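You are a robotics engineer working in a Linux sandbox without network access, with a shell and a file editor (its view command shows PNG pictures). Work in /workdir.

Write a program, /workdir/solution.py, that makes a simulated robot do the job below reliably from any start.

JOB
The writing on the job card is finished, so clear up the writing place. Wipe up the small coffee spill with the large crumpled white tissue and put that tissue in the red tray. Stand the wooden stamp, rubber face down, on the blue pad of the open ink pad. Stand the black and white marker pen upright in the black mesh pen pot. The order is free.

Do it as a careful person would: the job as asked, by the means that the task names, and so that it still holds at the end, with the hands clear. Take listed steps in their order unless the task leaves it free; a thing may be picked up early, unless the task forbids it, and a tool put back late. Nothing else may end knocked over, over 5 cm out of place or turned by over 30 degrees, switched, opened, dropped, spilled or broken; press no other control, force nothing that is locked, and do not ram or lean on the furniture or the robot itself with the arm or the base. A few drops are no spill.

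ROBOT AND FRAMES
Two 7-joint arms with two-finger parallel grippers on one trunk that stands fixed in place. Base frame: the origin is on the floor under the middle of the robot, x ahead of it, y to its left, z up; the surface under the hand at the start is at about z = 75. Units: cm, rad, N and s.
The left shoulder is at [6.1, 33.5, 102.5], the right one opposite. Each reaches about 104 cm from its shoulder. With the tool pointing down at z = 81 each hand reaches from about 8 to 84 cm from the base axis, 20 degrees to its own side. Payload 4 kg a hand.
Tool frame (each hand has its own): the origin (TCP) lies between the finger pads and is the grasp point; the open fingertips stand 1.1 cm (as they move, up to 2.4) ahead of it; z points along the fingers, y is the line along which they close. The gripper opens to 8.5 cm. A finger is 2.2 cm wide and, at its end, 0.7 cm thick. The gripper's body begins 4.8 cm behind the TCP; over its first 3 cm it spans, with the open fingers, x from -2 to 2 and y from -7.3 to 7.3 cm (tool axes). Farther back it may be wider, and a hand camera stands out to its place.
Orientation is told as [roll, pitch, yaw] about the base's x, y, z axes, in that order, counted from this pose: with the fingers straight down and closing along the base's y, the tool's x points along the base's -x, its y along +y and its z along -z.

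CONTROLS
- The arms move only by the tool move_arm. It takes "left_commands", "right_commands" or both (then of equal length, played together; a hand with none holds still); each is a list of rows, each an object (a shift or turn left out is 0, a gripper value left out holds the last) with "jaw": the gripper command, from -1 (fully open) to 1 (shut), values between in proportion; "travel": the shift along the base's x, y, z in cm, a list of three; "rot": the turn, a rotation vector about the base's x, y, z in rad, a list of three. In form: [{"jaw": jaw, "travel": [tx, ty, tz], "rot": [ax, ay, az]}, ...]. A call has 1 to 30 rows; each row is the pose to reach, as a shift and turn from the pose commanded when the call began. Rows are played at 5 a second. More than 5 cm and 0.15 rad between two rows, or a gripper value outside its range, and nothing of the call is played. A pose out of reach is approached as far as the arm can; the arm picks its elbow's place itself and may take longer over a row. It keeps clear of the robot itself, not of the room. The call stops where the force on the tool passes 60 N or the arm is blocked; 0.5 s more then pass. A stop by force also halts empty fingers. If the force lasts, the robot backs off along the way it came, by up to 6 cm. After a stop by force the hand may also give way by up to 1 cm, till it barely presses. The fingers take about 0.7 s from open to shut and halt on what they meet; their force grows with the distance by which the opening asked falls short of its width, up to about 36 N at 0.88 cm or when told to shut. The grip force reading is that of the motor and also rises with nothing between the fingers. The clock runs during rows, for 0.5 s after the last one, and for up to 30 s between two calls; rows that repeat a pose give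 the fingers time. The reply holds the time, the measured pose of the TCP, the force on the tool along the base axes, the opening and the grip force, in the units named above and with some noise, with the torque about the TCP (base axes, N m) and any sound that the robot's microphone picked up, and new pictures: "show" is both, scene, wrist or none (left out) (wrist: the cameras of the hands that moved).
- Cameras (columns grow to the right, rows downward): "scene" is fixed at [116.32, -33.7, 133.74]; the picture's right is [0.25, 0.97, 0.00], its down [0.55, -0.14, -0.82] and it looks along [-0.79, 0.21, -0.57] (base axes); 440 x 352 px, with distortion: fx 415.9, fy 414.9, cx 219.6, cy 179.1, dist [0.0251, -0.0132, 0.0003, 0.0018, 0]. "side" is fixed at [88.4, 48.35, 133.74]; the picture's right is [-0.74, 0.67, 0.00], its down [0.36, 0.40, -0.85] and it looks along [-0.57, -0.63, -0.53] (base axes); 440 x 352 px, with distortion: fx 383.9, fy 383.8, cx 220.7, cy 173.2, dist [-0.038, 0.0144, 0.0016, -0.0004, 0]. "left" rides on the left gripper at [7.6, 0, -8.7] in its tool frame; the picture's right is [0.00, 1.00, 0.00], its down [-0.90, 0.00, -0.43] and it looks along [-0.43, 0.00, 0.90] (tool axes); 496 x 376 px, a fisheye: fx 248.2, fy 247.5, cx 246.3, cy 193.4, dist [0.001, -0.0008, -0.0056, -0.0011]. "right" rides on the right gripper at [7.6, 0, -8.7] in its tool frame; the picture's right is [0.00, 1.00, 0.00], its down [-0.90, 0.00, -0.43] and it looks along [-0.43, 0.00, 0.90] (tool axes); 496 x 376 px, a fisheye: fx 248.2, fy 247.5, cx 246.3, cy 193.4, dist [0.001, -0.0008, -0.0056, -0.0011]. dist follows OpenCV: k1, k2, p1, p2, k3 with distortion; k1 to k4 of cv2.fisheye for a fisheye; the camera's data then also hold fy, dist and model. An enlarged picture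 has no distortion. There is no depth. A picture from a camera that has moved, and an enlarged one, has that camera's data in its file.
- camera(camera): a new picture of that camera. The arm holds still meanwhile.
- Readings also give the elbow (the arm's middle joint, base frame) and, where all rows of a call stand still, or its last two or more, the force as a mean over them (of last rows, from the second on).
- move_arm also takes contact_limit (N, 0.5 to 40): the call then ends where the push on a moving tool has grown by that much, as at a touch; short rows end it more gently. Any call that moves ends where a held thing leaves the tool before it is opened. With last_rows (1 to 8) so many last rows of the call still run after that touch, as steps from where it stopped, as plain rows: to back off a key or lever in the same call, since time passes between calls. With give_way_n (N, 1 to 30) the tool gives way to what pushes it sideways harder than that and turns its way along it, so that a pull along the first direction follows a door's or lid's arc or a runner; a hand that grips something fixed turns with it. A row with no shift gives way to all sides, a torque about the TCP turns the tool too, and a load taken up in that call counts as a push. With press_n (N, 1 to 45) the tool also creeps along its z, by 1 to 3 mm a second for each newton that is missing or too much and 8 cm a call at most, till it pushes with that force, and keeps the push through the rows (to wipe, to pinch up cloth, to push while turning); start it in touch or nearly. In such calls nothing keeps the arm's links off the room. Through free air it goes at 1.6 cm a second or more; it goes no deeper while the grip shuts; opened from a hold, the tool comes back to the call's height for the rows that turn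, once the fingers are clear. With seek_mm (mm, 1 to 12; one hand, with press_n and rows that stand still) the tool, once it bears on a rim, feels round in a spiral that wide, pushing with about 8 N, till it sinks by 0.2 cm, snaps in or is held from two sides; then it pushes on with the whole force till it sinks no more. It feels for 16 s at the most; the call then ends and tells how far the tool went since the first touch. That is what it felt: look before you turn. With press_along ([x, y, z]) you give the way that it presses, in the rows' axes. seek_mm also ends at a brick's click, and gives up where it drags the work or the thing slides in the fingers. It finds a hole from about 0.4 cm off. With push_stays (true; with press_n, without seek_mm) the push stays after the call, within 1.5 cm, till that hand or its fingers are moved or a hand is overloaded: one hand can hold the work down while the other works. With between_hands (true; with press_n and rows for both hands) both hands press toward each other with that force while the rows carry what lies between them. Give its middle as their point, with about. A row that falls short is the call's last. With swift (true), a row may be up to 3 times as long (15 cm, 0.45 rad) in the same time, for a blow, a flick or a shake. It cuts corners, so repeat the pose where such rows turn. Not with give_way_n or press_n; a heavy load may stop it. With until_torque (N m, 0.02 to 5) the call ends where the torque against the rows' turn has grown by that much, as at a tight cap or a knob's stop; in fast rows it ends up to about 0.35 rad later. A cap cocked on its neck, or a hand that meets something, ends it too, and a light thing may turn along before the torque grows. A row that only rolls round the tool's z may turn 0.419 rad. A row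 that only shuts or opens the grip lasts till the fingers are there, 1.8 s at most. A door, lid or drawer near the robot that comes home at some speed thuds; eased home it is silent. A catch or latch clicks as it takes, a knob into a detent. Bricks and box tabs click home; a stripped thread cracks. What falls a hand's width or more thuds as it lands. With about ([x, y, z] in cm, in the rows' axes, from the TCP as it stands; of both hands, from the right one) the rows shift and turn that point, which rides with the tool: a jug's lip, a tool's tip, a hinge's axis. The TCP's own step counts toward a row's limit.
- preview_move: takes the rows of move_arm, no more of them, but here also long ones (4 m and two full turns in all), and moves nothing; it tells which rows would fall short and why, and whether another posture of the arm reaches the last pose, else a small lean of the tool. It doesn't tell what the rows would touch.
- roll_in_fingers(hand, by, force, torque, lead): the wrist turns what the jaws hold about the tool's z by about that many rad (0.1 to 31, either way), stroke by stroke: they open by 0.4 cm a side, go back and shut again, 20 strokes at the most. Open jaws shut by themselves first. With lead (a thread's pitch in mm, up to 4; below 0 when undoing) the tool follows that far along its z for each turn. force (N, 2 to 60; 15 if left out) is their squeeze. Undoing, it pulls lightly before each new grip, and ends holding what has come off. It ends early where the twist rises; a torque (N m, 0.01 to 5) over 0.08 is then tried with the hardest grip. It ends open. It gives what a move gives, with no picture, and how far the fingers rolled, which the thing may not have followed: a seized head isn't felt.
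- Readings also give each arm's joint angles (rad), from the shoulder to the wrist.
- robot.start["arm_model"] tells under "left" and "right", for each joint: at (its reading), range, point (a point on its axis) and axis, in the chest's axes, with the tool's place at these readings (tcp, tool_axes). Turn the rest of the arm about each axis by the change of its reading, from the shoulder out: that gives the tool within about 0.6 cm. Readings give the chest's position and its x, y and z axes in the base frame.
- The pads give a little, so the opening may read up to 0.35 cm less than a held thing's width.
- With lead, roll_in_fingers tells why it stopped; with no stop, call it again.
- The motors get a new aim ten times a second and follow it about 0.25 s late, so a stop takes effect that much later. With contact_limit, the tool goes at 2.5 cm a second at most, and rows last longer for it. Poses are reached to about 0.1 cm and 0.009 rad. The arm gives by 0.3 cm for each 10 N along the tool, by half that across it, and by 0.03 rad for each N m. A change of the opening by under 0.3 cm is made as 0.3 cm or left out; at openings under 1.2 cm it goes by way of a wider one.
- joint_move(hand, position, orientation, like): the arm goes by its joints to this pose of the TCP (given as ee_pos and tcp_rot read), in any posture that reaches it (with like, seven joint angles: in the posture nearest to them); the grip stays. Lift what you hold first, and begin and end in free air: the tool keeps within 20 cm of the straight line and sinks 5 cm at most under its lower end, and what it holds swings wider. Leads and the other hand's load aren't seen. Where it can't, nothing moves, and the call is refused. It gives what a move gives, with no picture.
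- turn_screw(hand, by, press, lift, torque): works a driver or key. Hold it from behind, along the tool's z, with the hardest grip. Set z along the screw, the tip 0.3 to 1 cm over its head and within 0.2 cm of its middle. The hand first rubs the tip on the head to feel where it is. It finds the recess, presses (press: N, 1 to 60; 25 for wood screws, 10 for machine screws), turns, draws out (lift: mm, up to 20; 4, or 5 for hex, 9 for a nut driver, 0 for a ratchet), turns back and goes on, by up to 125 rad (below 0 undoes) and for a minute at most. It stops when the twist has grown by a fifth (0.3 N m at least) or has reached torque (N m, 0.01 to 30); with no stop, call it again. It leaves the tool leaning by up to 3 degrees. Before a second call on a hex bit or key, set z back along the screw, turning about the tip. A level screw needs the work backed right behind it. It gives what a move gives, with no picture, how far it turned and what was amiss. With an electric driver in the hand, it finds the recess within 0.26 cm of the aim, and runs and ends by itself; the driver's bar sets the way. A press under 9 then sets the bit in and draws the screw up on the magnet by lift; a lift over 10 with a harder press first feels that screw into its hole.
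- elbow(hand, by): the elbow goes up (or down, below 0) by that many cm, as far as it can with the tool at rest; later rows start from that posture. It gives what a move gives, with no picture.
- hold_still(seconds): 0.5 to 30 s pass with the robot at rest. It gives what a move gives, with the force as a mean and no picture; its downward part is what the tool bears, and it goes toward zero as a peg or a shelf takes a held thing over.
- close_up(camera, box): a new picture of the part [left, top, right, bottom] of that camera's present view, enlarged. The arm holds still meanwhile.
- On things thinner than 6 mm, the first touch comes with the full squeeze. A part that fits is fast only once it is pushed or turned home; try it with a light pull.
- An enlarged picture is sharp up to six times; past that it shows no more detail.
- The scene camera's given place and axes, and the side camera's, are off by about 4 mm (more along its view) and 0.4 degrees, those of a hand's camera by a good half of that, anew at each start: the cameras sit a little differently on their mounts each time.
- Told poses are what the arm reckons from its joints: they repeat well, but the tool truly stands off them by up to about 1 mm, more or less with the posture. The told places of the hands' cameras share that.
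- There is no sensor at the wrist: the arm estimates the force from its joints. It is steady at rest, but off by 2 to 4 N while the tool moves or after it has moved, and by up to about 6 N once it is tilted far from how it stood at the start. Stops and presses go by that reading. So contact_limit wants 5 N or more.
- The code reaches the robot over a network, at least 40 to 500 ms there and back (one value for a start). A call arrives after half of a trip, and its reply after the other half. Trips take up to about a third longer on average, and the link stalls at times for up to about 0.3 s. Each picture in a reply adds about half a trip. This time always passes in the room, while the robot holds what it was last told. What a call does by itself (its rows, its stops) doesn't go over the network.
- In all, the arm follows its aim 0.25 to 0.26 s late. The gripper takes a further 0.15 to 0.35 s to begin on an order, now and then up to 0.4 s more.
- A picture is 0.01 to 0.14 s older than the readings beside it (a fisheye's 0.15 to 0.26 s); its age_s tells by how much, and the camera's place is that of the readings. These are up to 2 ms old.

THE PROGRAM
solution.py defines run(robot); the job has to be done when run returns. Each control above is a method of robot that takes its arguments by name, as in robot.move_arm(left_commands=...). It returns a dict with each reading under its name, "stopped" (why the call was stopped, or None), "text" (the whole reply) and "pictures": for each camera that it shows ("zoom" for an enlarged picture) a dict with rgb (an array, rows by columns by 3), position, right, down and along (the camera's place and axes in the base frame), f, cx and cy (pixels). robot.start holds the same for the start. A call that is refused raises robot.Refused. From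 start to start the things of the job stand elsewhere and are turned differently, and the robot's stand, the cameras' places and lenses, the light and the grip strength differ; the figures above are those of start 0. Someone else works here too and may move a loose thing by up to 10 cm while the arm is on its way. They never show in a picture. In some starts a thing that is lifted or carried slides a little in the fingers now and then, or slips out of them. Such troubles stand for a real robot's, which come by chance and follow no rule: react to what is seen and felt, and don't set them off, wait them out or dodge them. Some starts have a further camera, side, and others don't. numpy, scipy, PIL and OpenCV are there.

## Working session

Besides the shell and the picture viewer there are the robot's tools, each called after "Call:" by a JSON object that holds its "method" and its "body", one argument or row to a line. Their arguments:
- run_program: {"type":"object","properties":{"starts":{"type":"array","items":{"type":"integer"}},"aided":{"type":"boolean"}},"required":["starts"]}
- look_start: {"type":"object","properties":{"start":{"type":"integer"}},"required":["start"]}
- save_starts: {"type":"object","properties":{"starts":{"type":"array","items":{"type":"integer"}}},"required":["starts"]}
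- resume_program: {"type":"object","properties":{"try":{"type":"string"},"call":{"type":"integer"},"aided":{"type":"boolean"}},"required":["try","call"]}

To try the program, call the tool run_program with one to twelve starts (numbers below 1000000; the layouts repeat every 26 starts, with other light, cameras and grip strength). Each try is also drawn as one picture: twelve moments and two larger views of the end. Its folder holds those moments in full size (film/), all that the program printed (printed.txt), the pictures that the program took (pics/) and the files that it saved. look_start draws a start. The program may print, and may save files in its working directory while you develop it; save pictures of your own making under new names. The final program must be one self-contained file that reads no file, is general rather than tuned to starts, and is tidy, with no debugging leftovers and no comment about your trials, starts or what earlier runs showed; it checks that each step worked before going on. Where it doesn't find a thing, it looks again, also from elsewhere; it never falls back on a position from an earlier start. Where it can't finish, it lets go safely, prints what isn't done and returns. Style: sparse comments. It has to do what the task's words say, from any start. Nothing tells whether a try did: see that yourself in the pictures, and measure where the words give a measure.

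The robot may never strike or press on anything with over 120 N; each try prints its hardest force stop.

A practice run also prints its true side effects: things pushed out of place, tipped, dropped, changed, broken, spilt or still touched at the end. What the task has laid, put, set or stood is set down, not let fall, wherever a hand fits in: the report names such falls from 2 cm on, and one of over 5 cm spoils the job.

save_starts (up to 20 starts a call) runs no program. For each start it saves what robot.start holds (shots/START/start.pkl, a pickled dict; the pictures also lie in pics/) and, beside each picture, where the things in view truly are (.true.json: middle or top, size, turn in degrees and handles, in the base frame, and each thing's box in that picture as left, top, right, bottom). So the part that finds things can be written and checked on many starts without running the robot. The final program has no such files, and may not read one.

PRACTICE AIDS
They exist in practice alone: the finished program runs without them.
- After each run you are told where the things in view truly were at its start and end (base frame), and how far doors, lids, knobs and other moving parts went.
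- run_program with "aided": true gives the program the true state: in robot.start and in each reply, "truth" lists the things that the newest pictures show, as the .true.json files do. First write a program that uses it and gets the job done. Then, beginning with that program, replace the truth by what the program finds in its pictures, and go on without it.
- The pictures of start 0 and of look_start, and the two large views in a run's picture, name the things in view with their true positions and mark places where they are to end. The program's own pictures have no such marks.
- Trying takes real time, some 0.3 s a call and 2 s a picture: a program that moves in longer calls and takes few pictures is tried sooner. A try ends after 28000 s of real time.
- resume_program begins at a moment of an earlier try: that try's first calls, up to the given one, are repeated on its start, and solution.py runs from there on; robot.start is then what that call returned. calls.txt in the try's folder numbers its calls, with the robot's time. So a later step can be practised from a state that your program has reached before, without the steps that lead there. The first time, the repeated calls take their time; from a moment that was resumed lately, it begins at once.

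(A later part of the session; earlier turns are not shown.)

```bash
cd /workdir/dev && cat build.sh && wc -l p1.py p2.py p3.py && cat p3.py
```

```text
#!/bin/bash
# build.sh final | dev [skip...]
cd /workdir/dev
cat p1.py p2.py p3.py > full.py
if [ "$1" = final ]; then cp full.py ../solution.py; else { cat full.py; echo "SKIP='${*:2}'"; cat wrap.py; } > ../solution.py; fi
python3 -m pyflakes full.py 2>/dev/null; python3 -c "import ast;ast.parse(open('../solution.py').read())"; wc -l full.py
  434 p1.py
  282 p2.py
  585 p3.py
 1301 total


# ---------------------------------------------------------------- the job

YAWS = np.radians(np.arange(-270, 61, 15))
STATIONS = np.array([[42, -40, 114, -0.3, 0], [56, -14, 112, 0, 0], [38, 4, 114, 0, 0],
                     [30, -18, 110, -0.6, 0], [60, -42, 112, -0.6, 0], [48, -20, 114, -1.6, 0], [50, 6, 110, 0.3, -0.25]])
ELBOW_OUT = [-0.9, 0.6, -1.4, 1.4, 0.6, 1.6, 2.2]
BODIES = {"stamp": [(x, y, 1.2, 1.5) for x in (-2, 0, 2) for y in (-0.7, 0.7)] + [(0, 0, 3.6, 1.3), (0, 0, STAMP_KNOB, 1.9)],
          "marker": [(0, 0, z, 1.15) for z in np.arange(0.6, MARKER_LENGTH, 1.0)],
          "tissue": [(x, 0, 0.8 + 0.3 * x, 2.0) for x in (-5, -3, -1, 1, 3)]}
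HELD_WIDTHS = {"stamp": (1.2, 3.8), "marker": (1.2, 2.3), "tissue": (0.08, 3.0)}
CAMERA = np.array([7.6, 0.0, -8.7])
MARKER_GRIP = np.array([-0.6, 0.0, 1.9])
FINGER_HEEL = np.array([1.1, 0.0, -0.9])  # the part of the fingers that would first meet the pot's rim


@dataclass
class Hold:
    """A way to hold a thing: the pose it is taken at, its foot and axes in the tool frame, and from where
    (beyond, aside and above) its target can be seen past it. A hold without that only serves to shift the thing."""
    name: str
    pose: np.ndarray
    foot: np.ndarray
    attitude: np.ndarray
    standoff: tuple
    awkward: float

    @classmethod
    def of(cls, name, pose, foot, attitude, standoff, awkward):
        tool = axes(pose).T
        return cls(name, pose, tool @ (foot - pose[:3]), tool @ attitude, standoff, awkward)

    def spheres(self):
        body = np.array(BODIES[self.name], float)
        return np.c_[self.foot + body[:, :3] @ self.attitude.T, body[:, 3]]

    def standing(self, target):
        """Hand poses that stand the thing on the target, each with its awkwardness."""
        pitch = np.clip(np.arctan2(self.attitude[0, 2], -self.attitude[2, 2]), -1.25, 1.0)
        length = turn(0, pitch) @ DOWN @ self.attitude[:, 0]
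        aligned = wrap(target.yaw - np.arctan2(length[1], length[0]), np.pi) - np.pi * np.arange(3)
        if self.name == "marker":  # past the pot's middle, which leaves room for the fingers
            return [(0.4 * abs(yaw - self.pose[3]), pose_at(target.at + 1.2 * heading(yaw), yaw, pitch, self.foot)) for yaw in YAWS]
        if self.name == "stamp":  # one that was lying may be stood askew first
            askew = [(8, yaw) for yaw in YAWS if abs(pitch) > 0.6]
            return [(more + 0.4 * abs(yaw - self.pose[3]), pose_at(target.at, yaw, pitch, self.foot))
                    for more, yaw in [(0, yaw) for yaw in aligned] + askew]
        return [(15 * abs(lean) + 4 * abs(wrap(yaw - aligned[0], np.pi)) + 0.4 * abs(yaw - self.pose[3]),
                 pose_at(target.at - heading(yaw), yaw, pitch + lean, self.foot))  # the tissue sinks forward once let go
                for yaw in YAWS for lean in (0, -0.25, 0.25, -0.45, 0.45)]


def both_ways(yaw):
    return wrap(yaw) - np.array([0, 2 * np.pi])


def stamp_holds(stamp):
    attitude = turn(stamp.yaw) @ STAMP_RESTS[stamp.lying][0]
    foot = stamp.at - STAMP_KNOB * attitude[:, 2]
    if stamp.lying:
        return [Hold.of("stamp", pose_at(stamp.at, yaw, pitch, (-0.2, 0, 1.2)), foot, attitude, (-0.5, 0, 4.5), awkward=12 * (np.pi / 4 - pitch))
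                for yaw in both_ways(stamp.yaw + np.pi) for pitch in np.radians([45, 35])]
    return [Hold.of("stamp", pose_at(stamp.at, yaw, pitch, (0, 0, 0.1)), foot, attitude, (6, 0, 4),
                    awkward=20 * abs(pitch) + 0.3 * abs(yaw + 0.6)) for yaw in YAWS for pitch in np.radians([0, -14, 14, -26, 26])]


def marker_holds(marker):
    """Slanted grips, so that pitching the hand stands the marker up; as near its middle as the pot's depth allows."""
    foot, holds = marker.at + MARKER_LENGTH / 2 * heading(marker.yaw), []
    for pitch in np.radians([45, 35, 25]):
        free = POT_RIM - POT_FLOOR + 0.1 - (turn(0, pitch - np.pi / 2) @ DOWN @ (FINGER_HEEL - MARKER_GRIP))[2]
        holds += [Hold.of("marker", pose_at(foot - free * heading(marker.yaw), yaw, pitch, MARKER_GRIP), foot, turn(marker.yaw, -np.pi / 2),
                          (-4, 0, POT_RIM - POT_FLOOR + 2.5), awkward=12 * (np.pi / 4 - pitch)) for yaw in both_ways(marker.yaw + np.pi)]
    return holds


def holds_from_above(holds_of, thing):
    """Grips on a lying stamp or marker that need little room."""
    slanted = holds_of(thing)[0]
    tool = axes(slanted.pose)
    depth, shifts = (1.0, [0]) if slanted.name == "stamp" else (1.75, [0, -3, 3])
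    return [Hold.of(slanted.name, pose_at(thing.at + shift * heading(thing.yaw), yaw, pitch, (0, 0, depth)),
                    slanted.pose[:3] + tool @ slanted.foot, tool @ slanted.attitude, (), awkward=abs(shift) + 10 * abs(pitch))
            for shift in shifts for yaw in wrap(thing.yaw, np.pi) - np.pi * np.arange(3) for pitch in (0, -0.35, 0.35)]


def within(thing, size, points, margin=0.0):
    return (np.abs(thing.local(points))[..., :2] < np.array(size) / 2 - margin).all(-1)


def tissue_holds(tissue, tray):
    """Slanted grips near either end: the rest then hangs below the fingers like a mop, and doesn't wind round them."""
    ahead = max(0.0, tissue.size[0] / 2 - 2.3)
    foot = np.array([0.6 * ahead, 0, 3.2 + 0.375 * ahead])
    holds = []
    for yaw in wrap(tissue.yaw, np.pi) - np.pi * np.arange(2):
        for twist in (0, -0.3, 0.3):
            tips = tissue.at + ahead * heading(yaw) - 0.45 * UP
            sweep = tips + box_corners((-2, 0, 2), (-3.2, 0, 3.2), (0,)) @ turn(yaw + twist).T
            on_wall = tray is not None and within(tray, TRAY_SIZE, sweep, -0.5).any() and not within(tray, TRAY_SIZE, sweep, 0.7).all()
            if on_wall:
                tips[2] = TRAY_RIM + 0.7
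            holds += [Hold("tissue", pose_at(tips, yaw + twist, pitch, (0, 0, 2.4)), foot, DOWN, (2, 10, 11),
                           awkward=8 * abs(twist) + 12 * (np.pi / 6 - pitch) + 10 * on_wall) for pitch in np.radians([30, 15, 0])]
    return holds


class Job:
    def __init__(self, robot):
        self.robot = robot
        self.arm = Arm(robot, "right")
        self.room = Room()
        self.things, self.at_first = {}, {}
        self.hold = None
        self.failed = []  # hand poses at which a grip came to nothing
        self.soaked = self.wiped = False

    # Seeing

    def find(self, name, views, near=None):
        if name == "stamp":
            return find_stamp(views, near, self.ground)
        if name == "tissue":
            return next((blob for blob in tissue_blobs(views, near, self.things.get("card"), self.soaked) if not self.soaked
                         or all(self.room.in_plain_view(blob.at, view.camera["position"]) for view in views)), None)
        return {"pad": find_pad, "pot": find_pot, "tray": find_tray, "card": find_card,
                "marker": find_marker, "spill": find_spill}[name](views, near)

    def ground(self, point):
        if self.room.bulky(point):
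            return None
        pad = self.things.get("pad")
        return PAD_TOP if pad and within(pad, PAD_SIZE, point, -1) else TABLE

    def prepare(self):
        """Parks the left arm and surveys the table."""
        start, left = self.robot.start, Arm(self.robot, "left")
        views = [View(start["pictures"][arm.side], arm.pose, arm.width) for arm in (left, self.arm)]
        for view in views + [View(start["pictures"][name]) for name in ("scene", "side") if name in start["pictures"]]:
            self.room.carve(view)
        with suppress(Setback):
            left.move(np.r_[left.pose[:2], 112, 0, 0], np.array([38, 52, 112, 0.9, 0]))
        with suppress(Setback):
            self.unwind()
        for station in STATIONS[:3]:
            with suppress(Setback):
                views.append(self.travel(station))
        for name in ("pad", "pot", "tray", "card", "stamp", "marker", "tissue", "spill"):
            self.things[name] = self.find(name, views[-3:])
        self.at_first = dict(self.things)
        for x, y, radius, _ in self.posts():
            self.room.forget((x, y), radius + 3)
        if self.things["tray"]:
            self.room.forget(self.things["tray"].at, 7.5)

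    def search(self, name):
        """Looks where the thing was last seen, then all over the table."""
        last, views = self.things.pop(name, None), []
        if last:
            with suppress(OutOfReach):
                self.things[name] = self.find(name, [self.past_load(self.travel(self.vantage(last.at, 2, 27)))], last.at)
        for station in STATIONS:
            if self.things.get(name):
                break
            with suppress(OutOfReach):
                views.append(self.past_load(self.travel(station)))
            if len(views) > 1:
                self.things[name] = self.find(name, views[-2:])
        if not self.things.get(name):
            raise Setback(f"the {name} is not to be seen")
        return self.things[name]

    def known(self, name):
        """A thing without a score is only a guess at where to look."""
        thing = self.things.get(name)
        return thing if thing and thing.score else self.search(name)

    def vantage(self, point, beyond, height, aside=0):
        """A pose to look at a place from, the TCP that far beyond it, above the table and to one side."""
        poses = [pose_at([*point[:2], TABLE], yaw, pitch, (beyond, side, height))
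                 for yaw in YAWS for side in {-aside, aside} for pitch in (0, -0.2, 0.2, -0.4, 0.4)]
        return min(poses, key=lambda pose: self.cost(pose, True) + abs(pose[3] - self.arm.pose[3]) + 15 * abs(pose[4]))

    def past_load(self, view):
        if self.hold:
            view.hide(self.hold.spheres())
        return view

    # Moving

    def posts(self, load=None):
        """The tall loose things, as x, y, radius and top."""
        pot, stamp = self.things.get("pot"), self.things.get("stamp")
        posts = [(*pot.at[:2], POT_RADIUS + 0.3, POT_RIM)] if pot else []
        if pot and not (load and load.name == "marker"):
            posts.append((*pot.at[:2], 2.5, POT_FLOOR + MARKER_LENGTH))
        if stamp and not stamp.lying:
            posts.append((*stamp.at[:2], 1.8, stamp.at[2] + STAMP_HEIGHT - STAMP_KNOB))
        return posts

    def cost(self, pose, passing=False, load=None):
        """How cramped the hand is at a pose. Fingers and load count only in passing, and then get more room."""
        spheres, load = hand_spheres(self.arm.width if passing else 5.0, passing), load or self.hold
        if passing and load:
            spheres = np.r_[spheres, load.spheres()]
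        centres = pose[:3] + spheres[:, :3] @ axes(pose).T
        gaps = np.minimum(self.room.gaps(centres) + 0.5, centres[:, 2] - TABLE)
        for x, y, radius, top in self.posts(load):
            beside = np.hypot(centres[:, 0] - x, centres[:, 1] - y) - radius - 5 * passing
            gaps = np.minimum(gaps, np.hypot(np.maximum(beside, 0), np.maximum(centres[:, 2] - top, 0)))
        return float((np.maximum(0, 3 - gaps + spheres[:, 3]) ** 2).sum() + self.arm.strain(pose))

    def travel(self, goal, width=None):
        """Goes to a pose by the lowest free way and returns the view from there."""
        start = self.arm.pose

        def route(level):
            return [np.r_[pose[:2], max(level, pose[2]), pose[3:]] for pose in (start, goal)]

        def cost(level):
            first, second = route(level)
            return 0.3 * level + sum(self.cost(pose, True) for pose in between(first, [second], 4, 0.25))
        if apart(start, goal) < 3 and np.abs(goal - start)[3:].max() < 0.3:
            way = []
        else:
            way = route(min(np.arange(min(start[2], goal[2]), TABLE + 40, 2.0), key=cost))
        view = self.arm.move(*way, goal, stride=3.0 if self.hold else 4.5, width=width, look=True)
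        self.room.carve(view)
        return view

    def rise(self, height, stride=2.0):
        self.arm.move(shifted(self.arm.pose, height * UP), stride=stride)

    def unwind(self):
        """Rises and takes the posture that all moves are planned from."""
        with suppress(OutOfReach):
            self.arm.move(np.r_[self.arm.pose[:2], 110, self.arm.pose[3:]])
        if not self.arm.take_posture(STATIONS[0], ELBOW_OUT):
            self.travel(STATIONS[0])
            self.arm.take_posture(STATIONS[0], ELBOW_OUT)

    def first_in_reach(self, options):
        """Of options (cost, choice, poses), the cheapest choice whose poses the arm reaches."""
        for cost, choice, poses in sorted(options, key=lambda option: option[0])[:20]:
            if cost < 150 and self.arm.can_reach(poses):
                return choice
        raise OutOfReach("no pose for the next step is in reach")

    def places(self, hold, target):
        """The options for setting a thing down, as poses: to look from, over the target, to let go at."""
        beyond, aside, above = hold.standoff
        options = []
        for awkward, pose in hold.standing(target):
            over = shifted(pose, above * UP)
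            standoffs = [shifted(over, turn(pose[3]) @ (beyond, side, 0)) for side in {-aside, aside}]
            cost, standoff = min(((self.cost(way, aside > 0, hold), way) for way in standoffs), key=lambda pair: pair[0])
            poses = [standoff, over, pose]
            options.append((awkward + cost + self.cost(pose, load=hold) + self.arm.strain(over), poses, poses))
        return sorted(options, key=lambda option: option[0])

    def hold_cost(self, hold):
        tried = sum(apart(hold.pose, pose) < 2.5 and abs(wrap(hold.pose[3] - pose[3])) < 0.5 for pose in self.failed)
        return hold.awkward + 15 * tried + self.cost(hold.pose) + self.arm.strain(shifted(hold.pose, 11 * UP))

    def choose_hold(self, holds, target):
        return self.first_in_reach([(self.hold_cost(hold) + more, hold, [shifted(hold.pose, up * UP) for up in (11, 0, 11)] + poses)
                                    for hold in sorted(holds, key=self.hold_cost)[:40] for more, _, poses in self.places(hold, target)[:4]])

    # Taking and setting down

    def take(self, name, holds_of, target, opening):
        """Gets a thing into the fingers, in a hold that suits its target."""
        for _ in range(7):
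            if self.hold and not self.hold.standoff:
                self.put_back()
            if self.hold:
                return
            place, thing = self.known(target), self.known(name)
            self.things[name] = None
            better = self.roomier(name, thing, holds_of)
            if better:
                self.shift(thing, better, partial(holds_from_above, holds_of), opening)
            else:
                self.grasp(thing, self.choose_hold(holds_of(thing), place), holds_of, opening)
        raise Setback(f"the {name} could not be pinned down")

    def roomier(self, name, thing, holds_of):
        """A much better way for a fallen thing to lie, if there is one: the marker as it lay at first, the stamp turned."""
        def cost(other):
            end = other.at + 5.5 * heading(other.yaw)
            return min(map(self.hold_cost, holds_of(other))) - 2 * min(self.room.gaps(end[None])[0], end[0] - self.room.near_edge() - 4, 2)
        if thing.lying:
            others = [replace(thing, yaw=thing.yaw + change) for change in np.radians(np.arange(60, 301, 30))]
        elif name == "marker" and self.at_first[name] and apart(thing.at, self.at_first[name].at) > 2:
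            others = [self.at_first[name]]
        else:
            return None
        best = min(others, key=cost)
        return best if cost(best) + 6 < cost(thing) else None

    def shift(self, thing, goal, holds_of, opening):
        """Takes a thing so that putting it back lays it as the goal lies."""
        def laying(hold):
            return min(ends, key=lambda end: 30 * np.linalg.norm(end.foot - hold.foot) + self.cost(end.pose)).pose
        ends = holds_of(goal)
        ways = [(hold, laying(hold)) for hold in holds_of(thing)]
        hold = self.first_in_reach([(self.hold_cost(hold) + self.cost(end) + abs(end[3] - hold.pose[3]), hold,
                                     [shifted(pose, up * UP) for pose in (hold.pose, end) for up in (11, 0, 11)]) for hold, end in ways])
        self.grasp(thing, hold, holds_of, opening)
        if self.hold:
            self.hold.pose = laying(self.hold)

    def grasp(self, thing, hold, holds_of, opening):
        """Nears a thing by stages, then grips and lifts it, unless it turns out to have moved."""
        name = hold.name
        self.things[name] = thing
        self.failed.append(hold.pose)
        view = self.travel(shifted(hold.pose, 11 * UP), opening)
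        for near in (False, True):
            if near:
                view = self.arm.move(shifted(hold.pose, 4.5 * UP), stride=0.6, look=True, contact_limit=12)
            seen, planned = self.find(name, [view], self.things[name].at), hold.pose
            if seen:
                hold = min(holds_of(seen), key=lambda other: np.abs(other.pose - planned) @ (0.02, 0.02, 0, 1, 1))
            self.things[name] = seen or Thing(thing.at)
            if not seen or apart(hold.pose, planned) > 2 or np.abs(hold.pose - planned)[3:].max() > 0.3:
                self.failed.pop()
                return
        self.arm.move(np.r_[hold.pose[:2], self.arm.pose[2], hold.pose[3:]], stride=1.5)
        left = self.arm.feel(hold.pose)
        if left > 1.6:
            raise Setback(f"the hand met something on its way to the {name}")
        if left > 0.5:  # it lies on something low
            self.rise(0.4)
        self.arm.grip(0)
        self.hold = hold
        self.check_hold()
        self.failed.pop()
        self.rise(3, 1.0)
        self.check_hold()
        self.things[name] = None

    def holding(self):
        low, high = HELD_WIDTHS[self.hold.name]
        return low < self.arm.width < high

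    def check_hold(self):
        if not self.holding():
            raise Setback(f"the {self.hold.name} is not in the fingers")

    def measure_hold(self, view):
        """Follows a stamp or marker that has slid in the fingers."""
        self.check_hold()
        hold, place, tool = self.hold, view.pose[:3], axes(view.pose)
        if hold.name == "stamp":
            knob = hold.foot + STAMP_KNOB * hold.attitude[:, 2]
            knob, attitude, score = held_stamp(view, place + tool @ knob, tool @ hold.attitude)
            if score > 0.7:
                hold.foot, hold.attitude = tool.T @ (knob - STAMP_KNOB * attitude[:, 2] - place), tool.T @ attitude
        elif hold.name == "marker":
            angle, tip, score = held_marker(view, MARKER_GRIP, np.linalg.norm(hold.foot - MARKER_GRIP))
            if score > 1.5:
                hold.foot, hold.attitude = tip, turn(0, np.pi + angle)

    def bring(self, target):
        """Carries the load to beside the target, looks at both and moves over it; returns the pose that sets it down."""
        for _ in range(5):
            try:
                standoff, over, planned = self.first_in_reach(self.places(self.hold, self.known(target)))
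            except OutOfReach:
                self.unwind()
                self.search(target)
                raise Setback(f"the {target} is out of reach") from None
            view = self.travel(standoff)
            self.measure_hold(view)
            seen = self.find(target, [self.past_load(view)], self.things[target].at)
            if not seen:
                self.search(target)
                continue
            self.things[target] = seen
            place = min((pose for _, pose in self.hold.standing(seen)), key=lambda pose: np.abs(pose - planned)[3:].sum())
            if apart(place, planned) < 2.5 and np.abs(place - planned)[3:].max() < 0.13:
                self.arm.move(place + over - planned, stride=2.0)
                return place
        raise Setback(f"the {target} could not be pinned down")

    def set_down(self, place, opening, slack):
        """Lowers the load till it stands, at most `slack` below its place, lets go and draws back."""
        left = self.arm.feel(shifted(place, -slack * UP), limit=5)
        self.check_hold()
        if left > max(slack, 0) + 1.5:
            self.rise(3)
            raise Setback(f"the {self.hold.name} met something on its way down")
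        self.let_go(opening)

    def let_go(self, opening):
        self.arm.grip(opening)
        self.hold = None
        self.arm.move(shifted(self.arm.pose, -7 * axes(self.arm.pose)[:, 2]), stride=1.2)

    def recover(self, setback):
        """Gets the hand clear after a setback; returns whether the load was lost."""
        self.arm.play([self.arm.pose] * 2)
        lost = self.hold is not None and not self.holding()
        if lost:
            self.things[self.hold.name], self.hold = Thing(np.r_[self.arm.pose[:2], TABLE]), None
        with suppress(Setback):
            if isinstance(setback, OutOfReach):
                self.unwind()
            elif self.arm.pose[2] < TABLE + 20:
                self.rise(6)
        return lost

    def put_back(self):
        hold = self.hold
        self.travel(shifted(hold.pose, 5 * UP))
        self.check_hold()
        self.arm.feel(shifted(hold.pose, -0.2 * UP))
        self.things[hold.name] = Thing(np.r_[hold.pose[:2], TABLE])
        self.let_go(self.arm.width + 2.5)

    # The stamp

    def place_stamp(self):
        self.take("stamp", stamp_holds, "pad", 7.0)
        self.set_down(self.bring("pad"), 7.0, 4.0)
        self.things["stamp"] = Thing(self.things["pad"].at + STAMP_KNOB * UP)

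    def stamp_is_on_pad(self):
        view = self.travel(self.vantage(self.known("pad").at, 3, 20))
        view.maps["blue"] = np.maximum(view.maps["blue"], cv2.dilate(view.maps["wood"], np.ones((5, 5))))
        pad = self.things["pad"] = self.find("pad", [view], self.things["pad"].at) or self.things["pad"]
        stamp = self.find("stamp", [view], pad.at)
        self.things["stamp"] = stamp or self.things.get("stamp")
        if not stamp or stamp.lying:
            return False
        return within(pad, PAD_SIZE, stamp.at + box_corners((-3, 3), (-1.6, 1.6), (0,)) @ turn(stamp.yaw).T, -0.2).all()

    # The marker

    def place_marker(self):
        self.take("marker", marker_holds, "pot", 4.2)
        place = self.bring("pot")
        self.set_down(place, self.arm.width + 1.1, min(2.5, (place[:3] + axes(place) @ FINGER_HEEL)[2] - POT_RIM + 0.3))

    def marker_is_in_pot(self):
        """Looks for its white barrel inside the pot's rim, if need be from two sides."""
        for aside in (0, 13):
            view = self.travel(self.vantage(self.known("pot").at, 0, 26, aside))
            pot = self.things["pot"] = self.find("pot", [view], self.things["pot"].at) or self.things["pot"]
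            grid = Grid.around(pot.at, 3.4, 0.1)
            inside = np.hypot(grid.x - pot.at[0], grid.y - pot.at[1]) < 3.4
            if (plan_view([view], "pale", grid, POT_RIM, 0) * inside).sum() * grid.step ** 2 > 0.9:
                return True
        return False

    # The spill and the tissue

    def wipe_and_bin(self):
        if not self.soaked:
            self.search("spill")
        self.take("tissue", lambda tissue: tissue_holds(tissue, self.things.get("tray")), "tray" if self.wiped else "spill", 5.0)
        if not self.wiped:
            self.wipe()
        self.arm.feel(self.bring("tray"))
        self.check_hold()
        self.arm.grip(4.0)
        self.hold = None
        self.things["tissue"] = Thing(self.things["tray"].at + 1.4 * UP)
        with suppress(Setback):
            self.shed()

    def wipe(self):
        """Rubs the tissue over the spill, a little lower each time, till the table looks clean."""
        spill, foot = self.things["spill"], self.hold.foot.copy()
        yaw = min(YAWS, key=lambda yaw: abs(yaw - self.arm.pose[3]) + sum(
            self.cost(pose_at(spill.at + beyond * heading(yaw), yaw, 0, foot)) for beyond in (-3, 3)))
        along, across = heading(yaw), heading(yaw + np.pi / 2)
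        phases = np.linspace(0, 2 * np.pi, 31)[1:, None]
        aim = spill.at
        for count in range(7):
            centre = pose_at(aim, yaw, 0, foot)
            self.travel(shifted(centre, 5 * UP))
            self.check_hold()
            self.soaked = True
            self.arm.move(centre, stride=1.5)
            for length, width in ((2.5, 2.0), (1.0, 1.5), (2.0, 3.0)):
                self.arm.must_play([shifted(centre, shift) for shift in length * np.sin(2 * phases) * along + width * np.sin(3 * phases) * across])
            self.hold.foot = foot.copy()
            foot[2] = max(foot[2] - 0.4, 2.7)
            self.rise(5, 2.0)
            aim = self.find_stain(0.1 + 0.2 * count ** 1.5)
            if aim is None:
                self.wiped = True
                return
        raise Setback("the spill does not come off")

    def find_stain(self, allowed):
        """Where coffee is left, if anywhere. Glare can hide a drop, so it looks from two sides."""
        spill = self.things["spill"]
        poses = [np.r_[spill.at + turn(yaw) @ (2, side, height), yaw, 0] for yaw in YAWS for side in (-9, 9) for height in (14, 18, 22)]
        for _ in range(2):
            options = [(pose[2] - TABLE + 6 * abs(pose[3] - self.arm.pose[3]) + self.cost(pose, True), pose, [pose]) for pose in poses]
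            view = self.travel(self.first_in_reach(options))
            area, worst, seen = stain_left(self.past_load(view), spill.at)
            if area > allowed or seen < 0.7:
                return worst
            poses = [pose for pose in poses if apart(pose[:3] + axes(pose) @ CAMERA, view.camera["position"]) > 13]
        return None

    def shed(self):
        """Draws the open hand off the tissue. If that clings to a finger, stirs it off on the tray's floor."""
        tray, pose = self.things["tray"], self.arm.pose
        floor = pose_at(tray.at + 0.55 * UP, pose[3], pose[4], (0, 0, 2.3))
        over = shifted(floor, 5.5 * UP)
        ways = [(abs(bearing) + 2 * up, shifted(over, (7 + 2.5 * abs(bearing)) * heading(pose[3] + bearing) + up * UP))
                for bearing in (0, -0.7, 0.7, -1.4, 1.4) for up in (0, 4)]
        away = min(ways, key=lambda way: way[0] + self.cost(way[1], True))[1]
        phases = np.linspace(0, 4 * np.pi, 17)[1:]
        stir = [turn(tray.yaw) @ (2.5 * np.sin(phase), 0.7 * np.sin(2 * phase), 0) for phase in phases]
        for lower in (0, 0.1, 0.2, 0.3, 0.3):
            risen = np.r_[self.arm.pose[:2], over[2:]]
            if tissue_in_tray(self.arm.move(risen, away, stride=1.5, look=True), tray):
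                return
            self.arm.move(shifted(away, 2 * UP), shifted(over, 2 * UP), stride=2.0)
            self.arm.feel(shifted(floor, -lower * UP))
            self.arm.must_play([shifted(self.arm.aim, shift) for shift in stir], 2 + 1.5 * np.cos(phases))

    def tissue_is_in_tray(self):
        view = self.travel(self.vantage(self.known("tray").at, 3, 16))
        tray = self.things["tray"] = self.find("tray", [view], self.things["tray"].at) or self.things["tray"]
        return self.wiped and tissue_in_tray(view, tray)

    # The whole

    def attempt(self, work, is_done, done=False):
        """Works till the check passes. The check comes first for what is done already or has slipped from the fingers."""
        for count in range(8):
            try:
                if not done:
                    work()
                    done = True
                if is_done():
                    return True
                done = False
            except Setback as setback:
                print("Setback:", setback)
                with suppress(Setback):
                    done |= self.recover(setback)
                    if self.hold and count % 3 == 2:
                        self.put_back()
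        for release in (self.put_back, lambda: self.let_go(6.0)):
            with suppress(Setback):
                if self.hold:
                    release()
        return False

    def marker_first(self):
        """Whether the stamp would be more in the way of the marker's grip on its pad than where it is."""
        stamp, pad, marker = (self.things.get(name) for name in ("stamp", "pad", "marker"))
        if not (stamp and pad and marker):
            return False
        costs = []
        for self.things["stamp"] in (Thing(pad.at + STAMP_KNOB * UP), stamp):
            costs.append(min(map(self.hold_cost, marker_holds(marker))))
        return costs[0] > costs[1] + 0.5

    def run(self):
        self.prepare()
        tasks = [("the stamp is not on the ink pad", self.place_stamp, self.stamp_is_on_pad),
                 ("the marker is not in the pen pot", self.place_marker, self.marker_is_in_pot)]
        if self.marker_first():
            tasks.reverse()
        tasks.append(("the tissue is not in the tray", self.wipe_and_bin, self.tissue_is_in_tray))
        done = [self.attempt(work, is_done) for _, work, is_done in tasks]
        done[:2] = [was and self.attempt(work, is_done, was) for was, (_, work, is_done) in zip(done, tasks[:2])]
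        with suppress(Setback):
            self.arm.move(np.r_[self.arm.pose[:2], max(self.arm.pose[2], TABLE + 22), self.arm.pose[3:]])
        return [task[0] for task, was in zip(tasks, done) if not was] + ["the spill is not wiped up"] * (not self.wiped)


def run(robot):
    undone = Job(robot).run()
    print("Not done: " + "; ".join(undone) if undone else "The writing place is cleared.")
```

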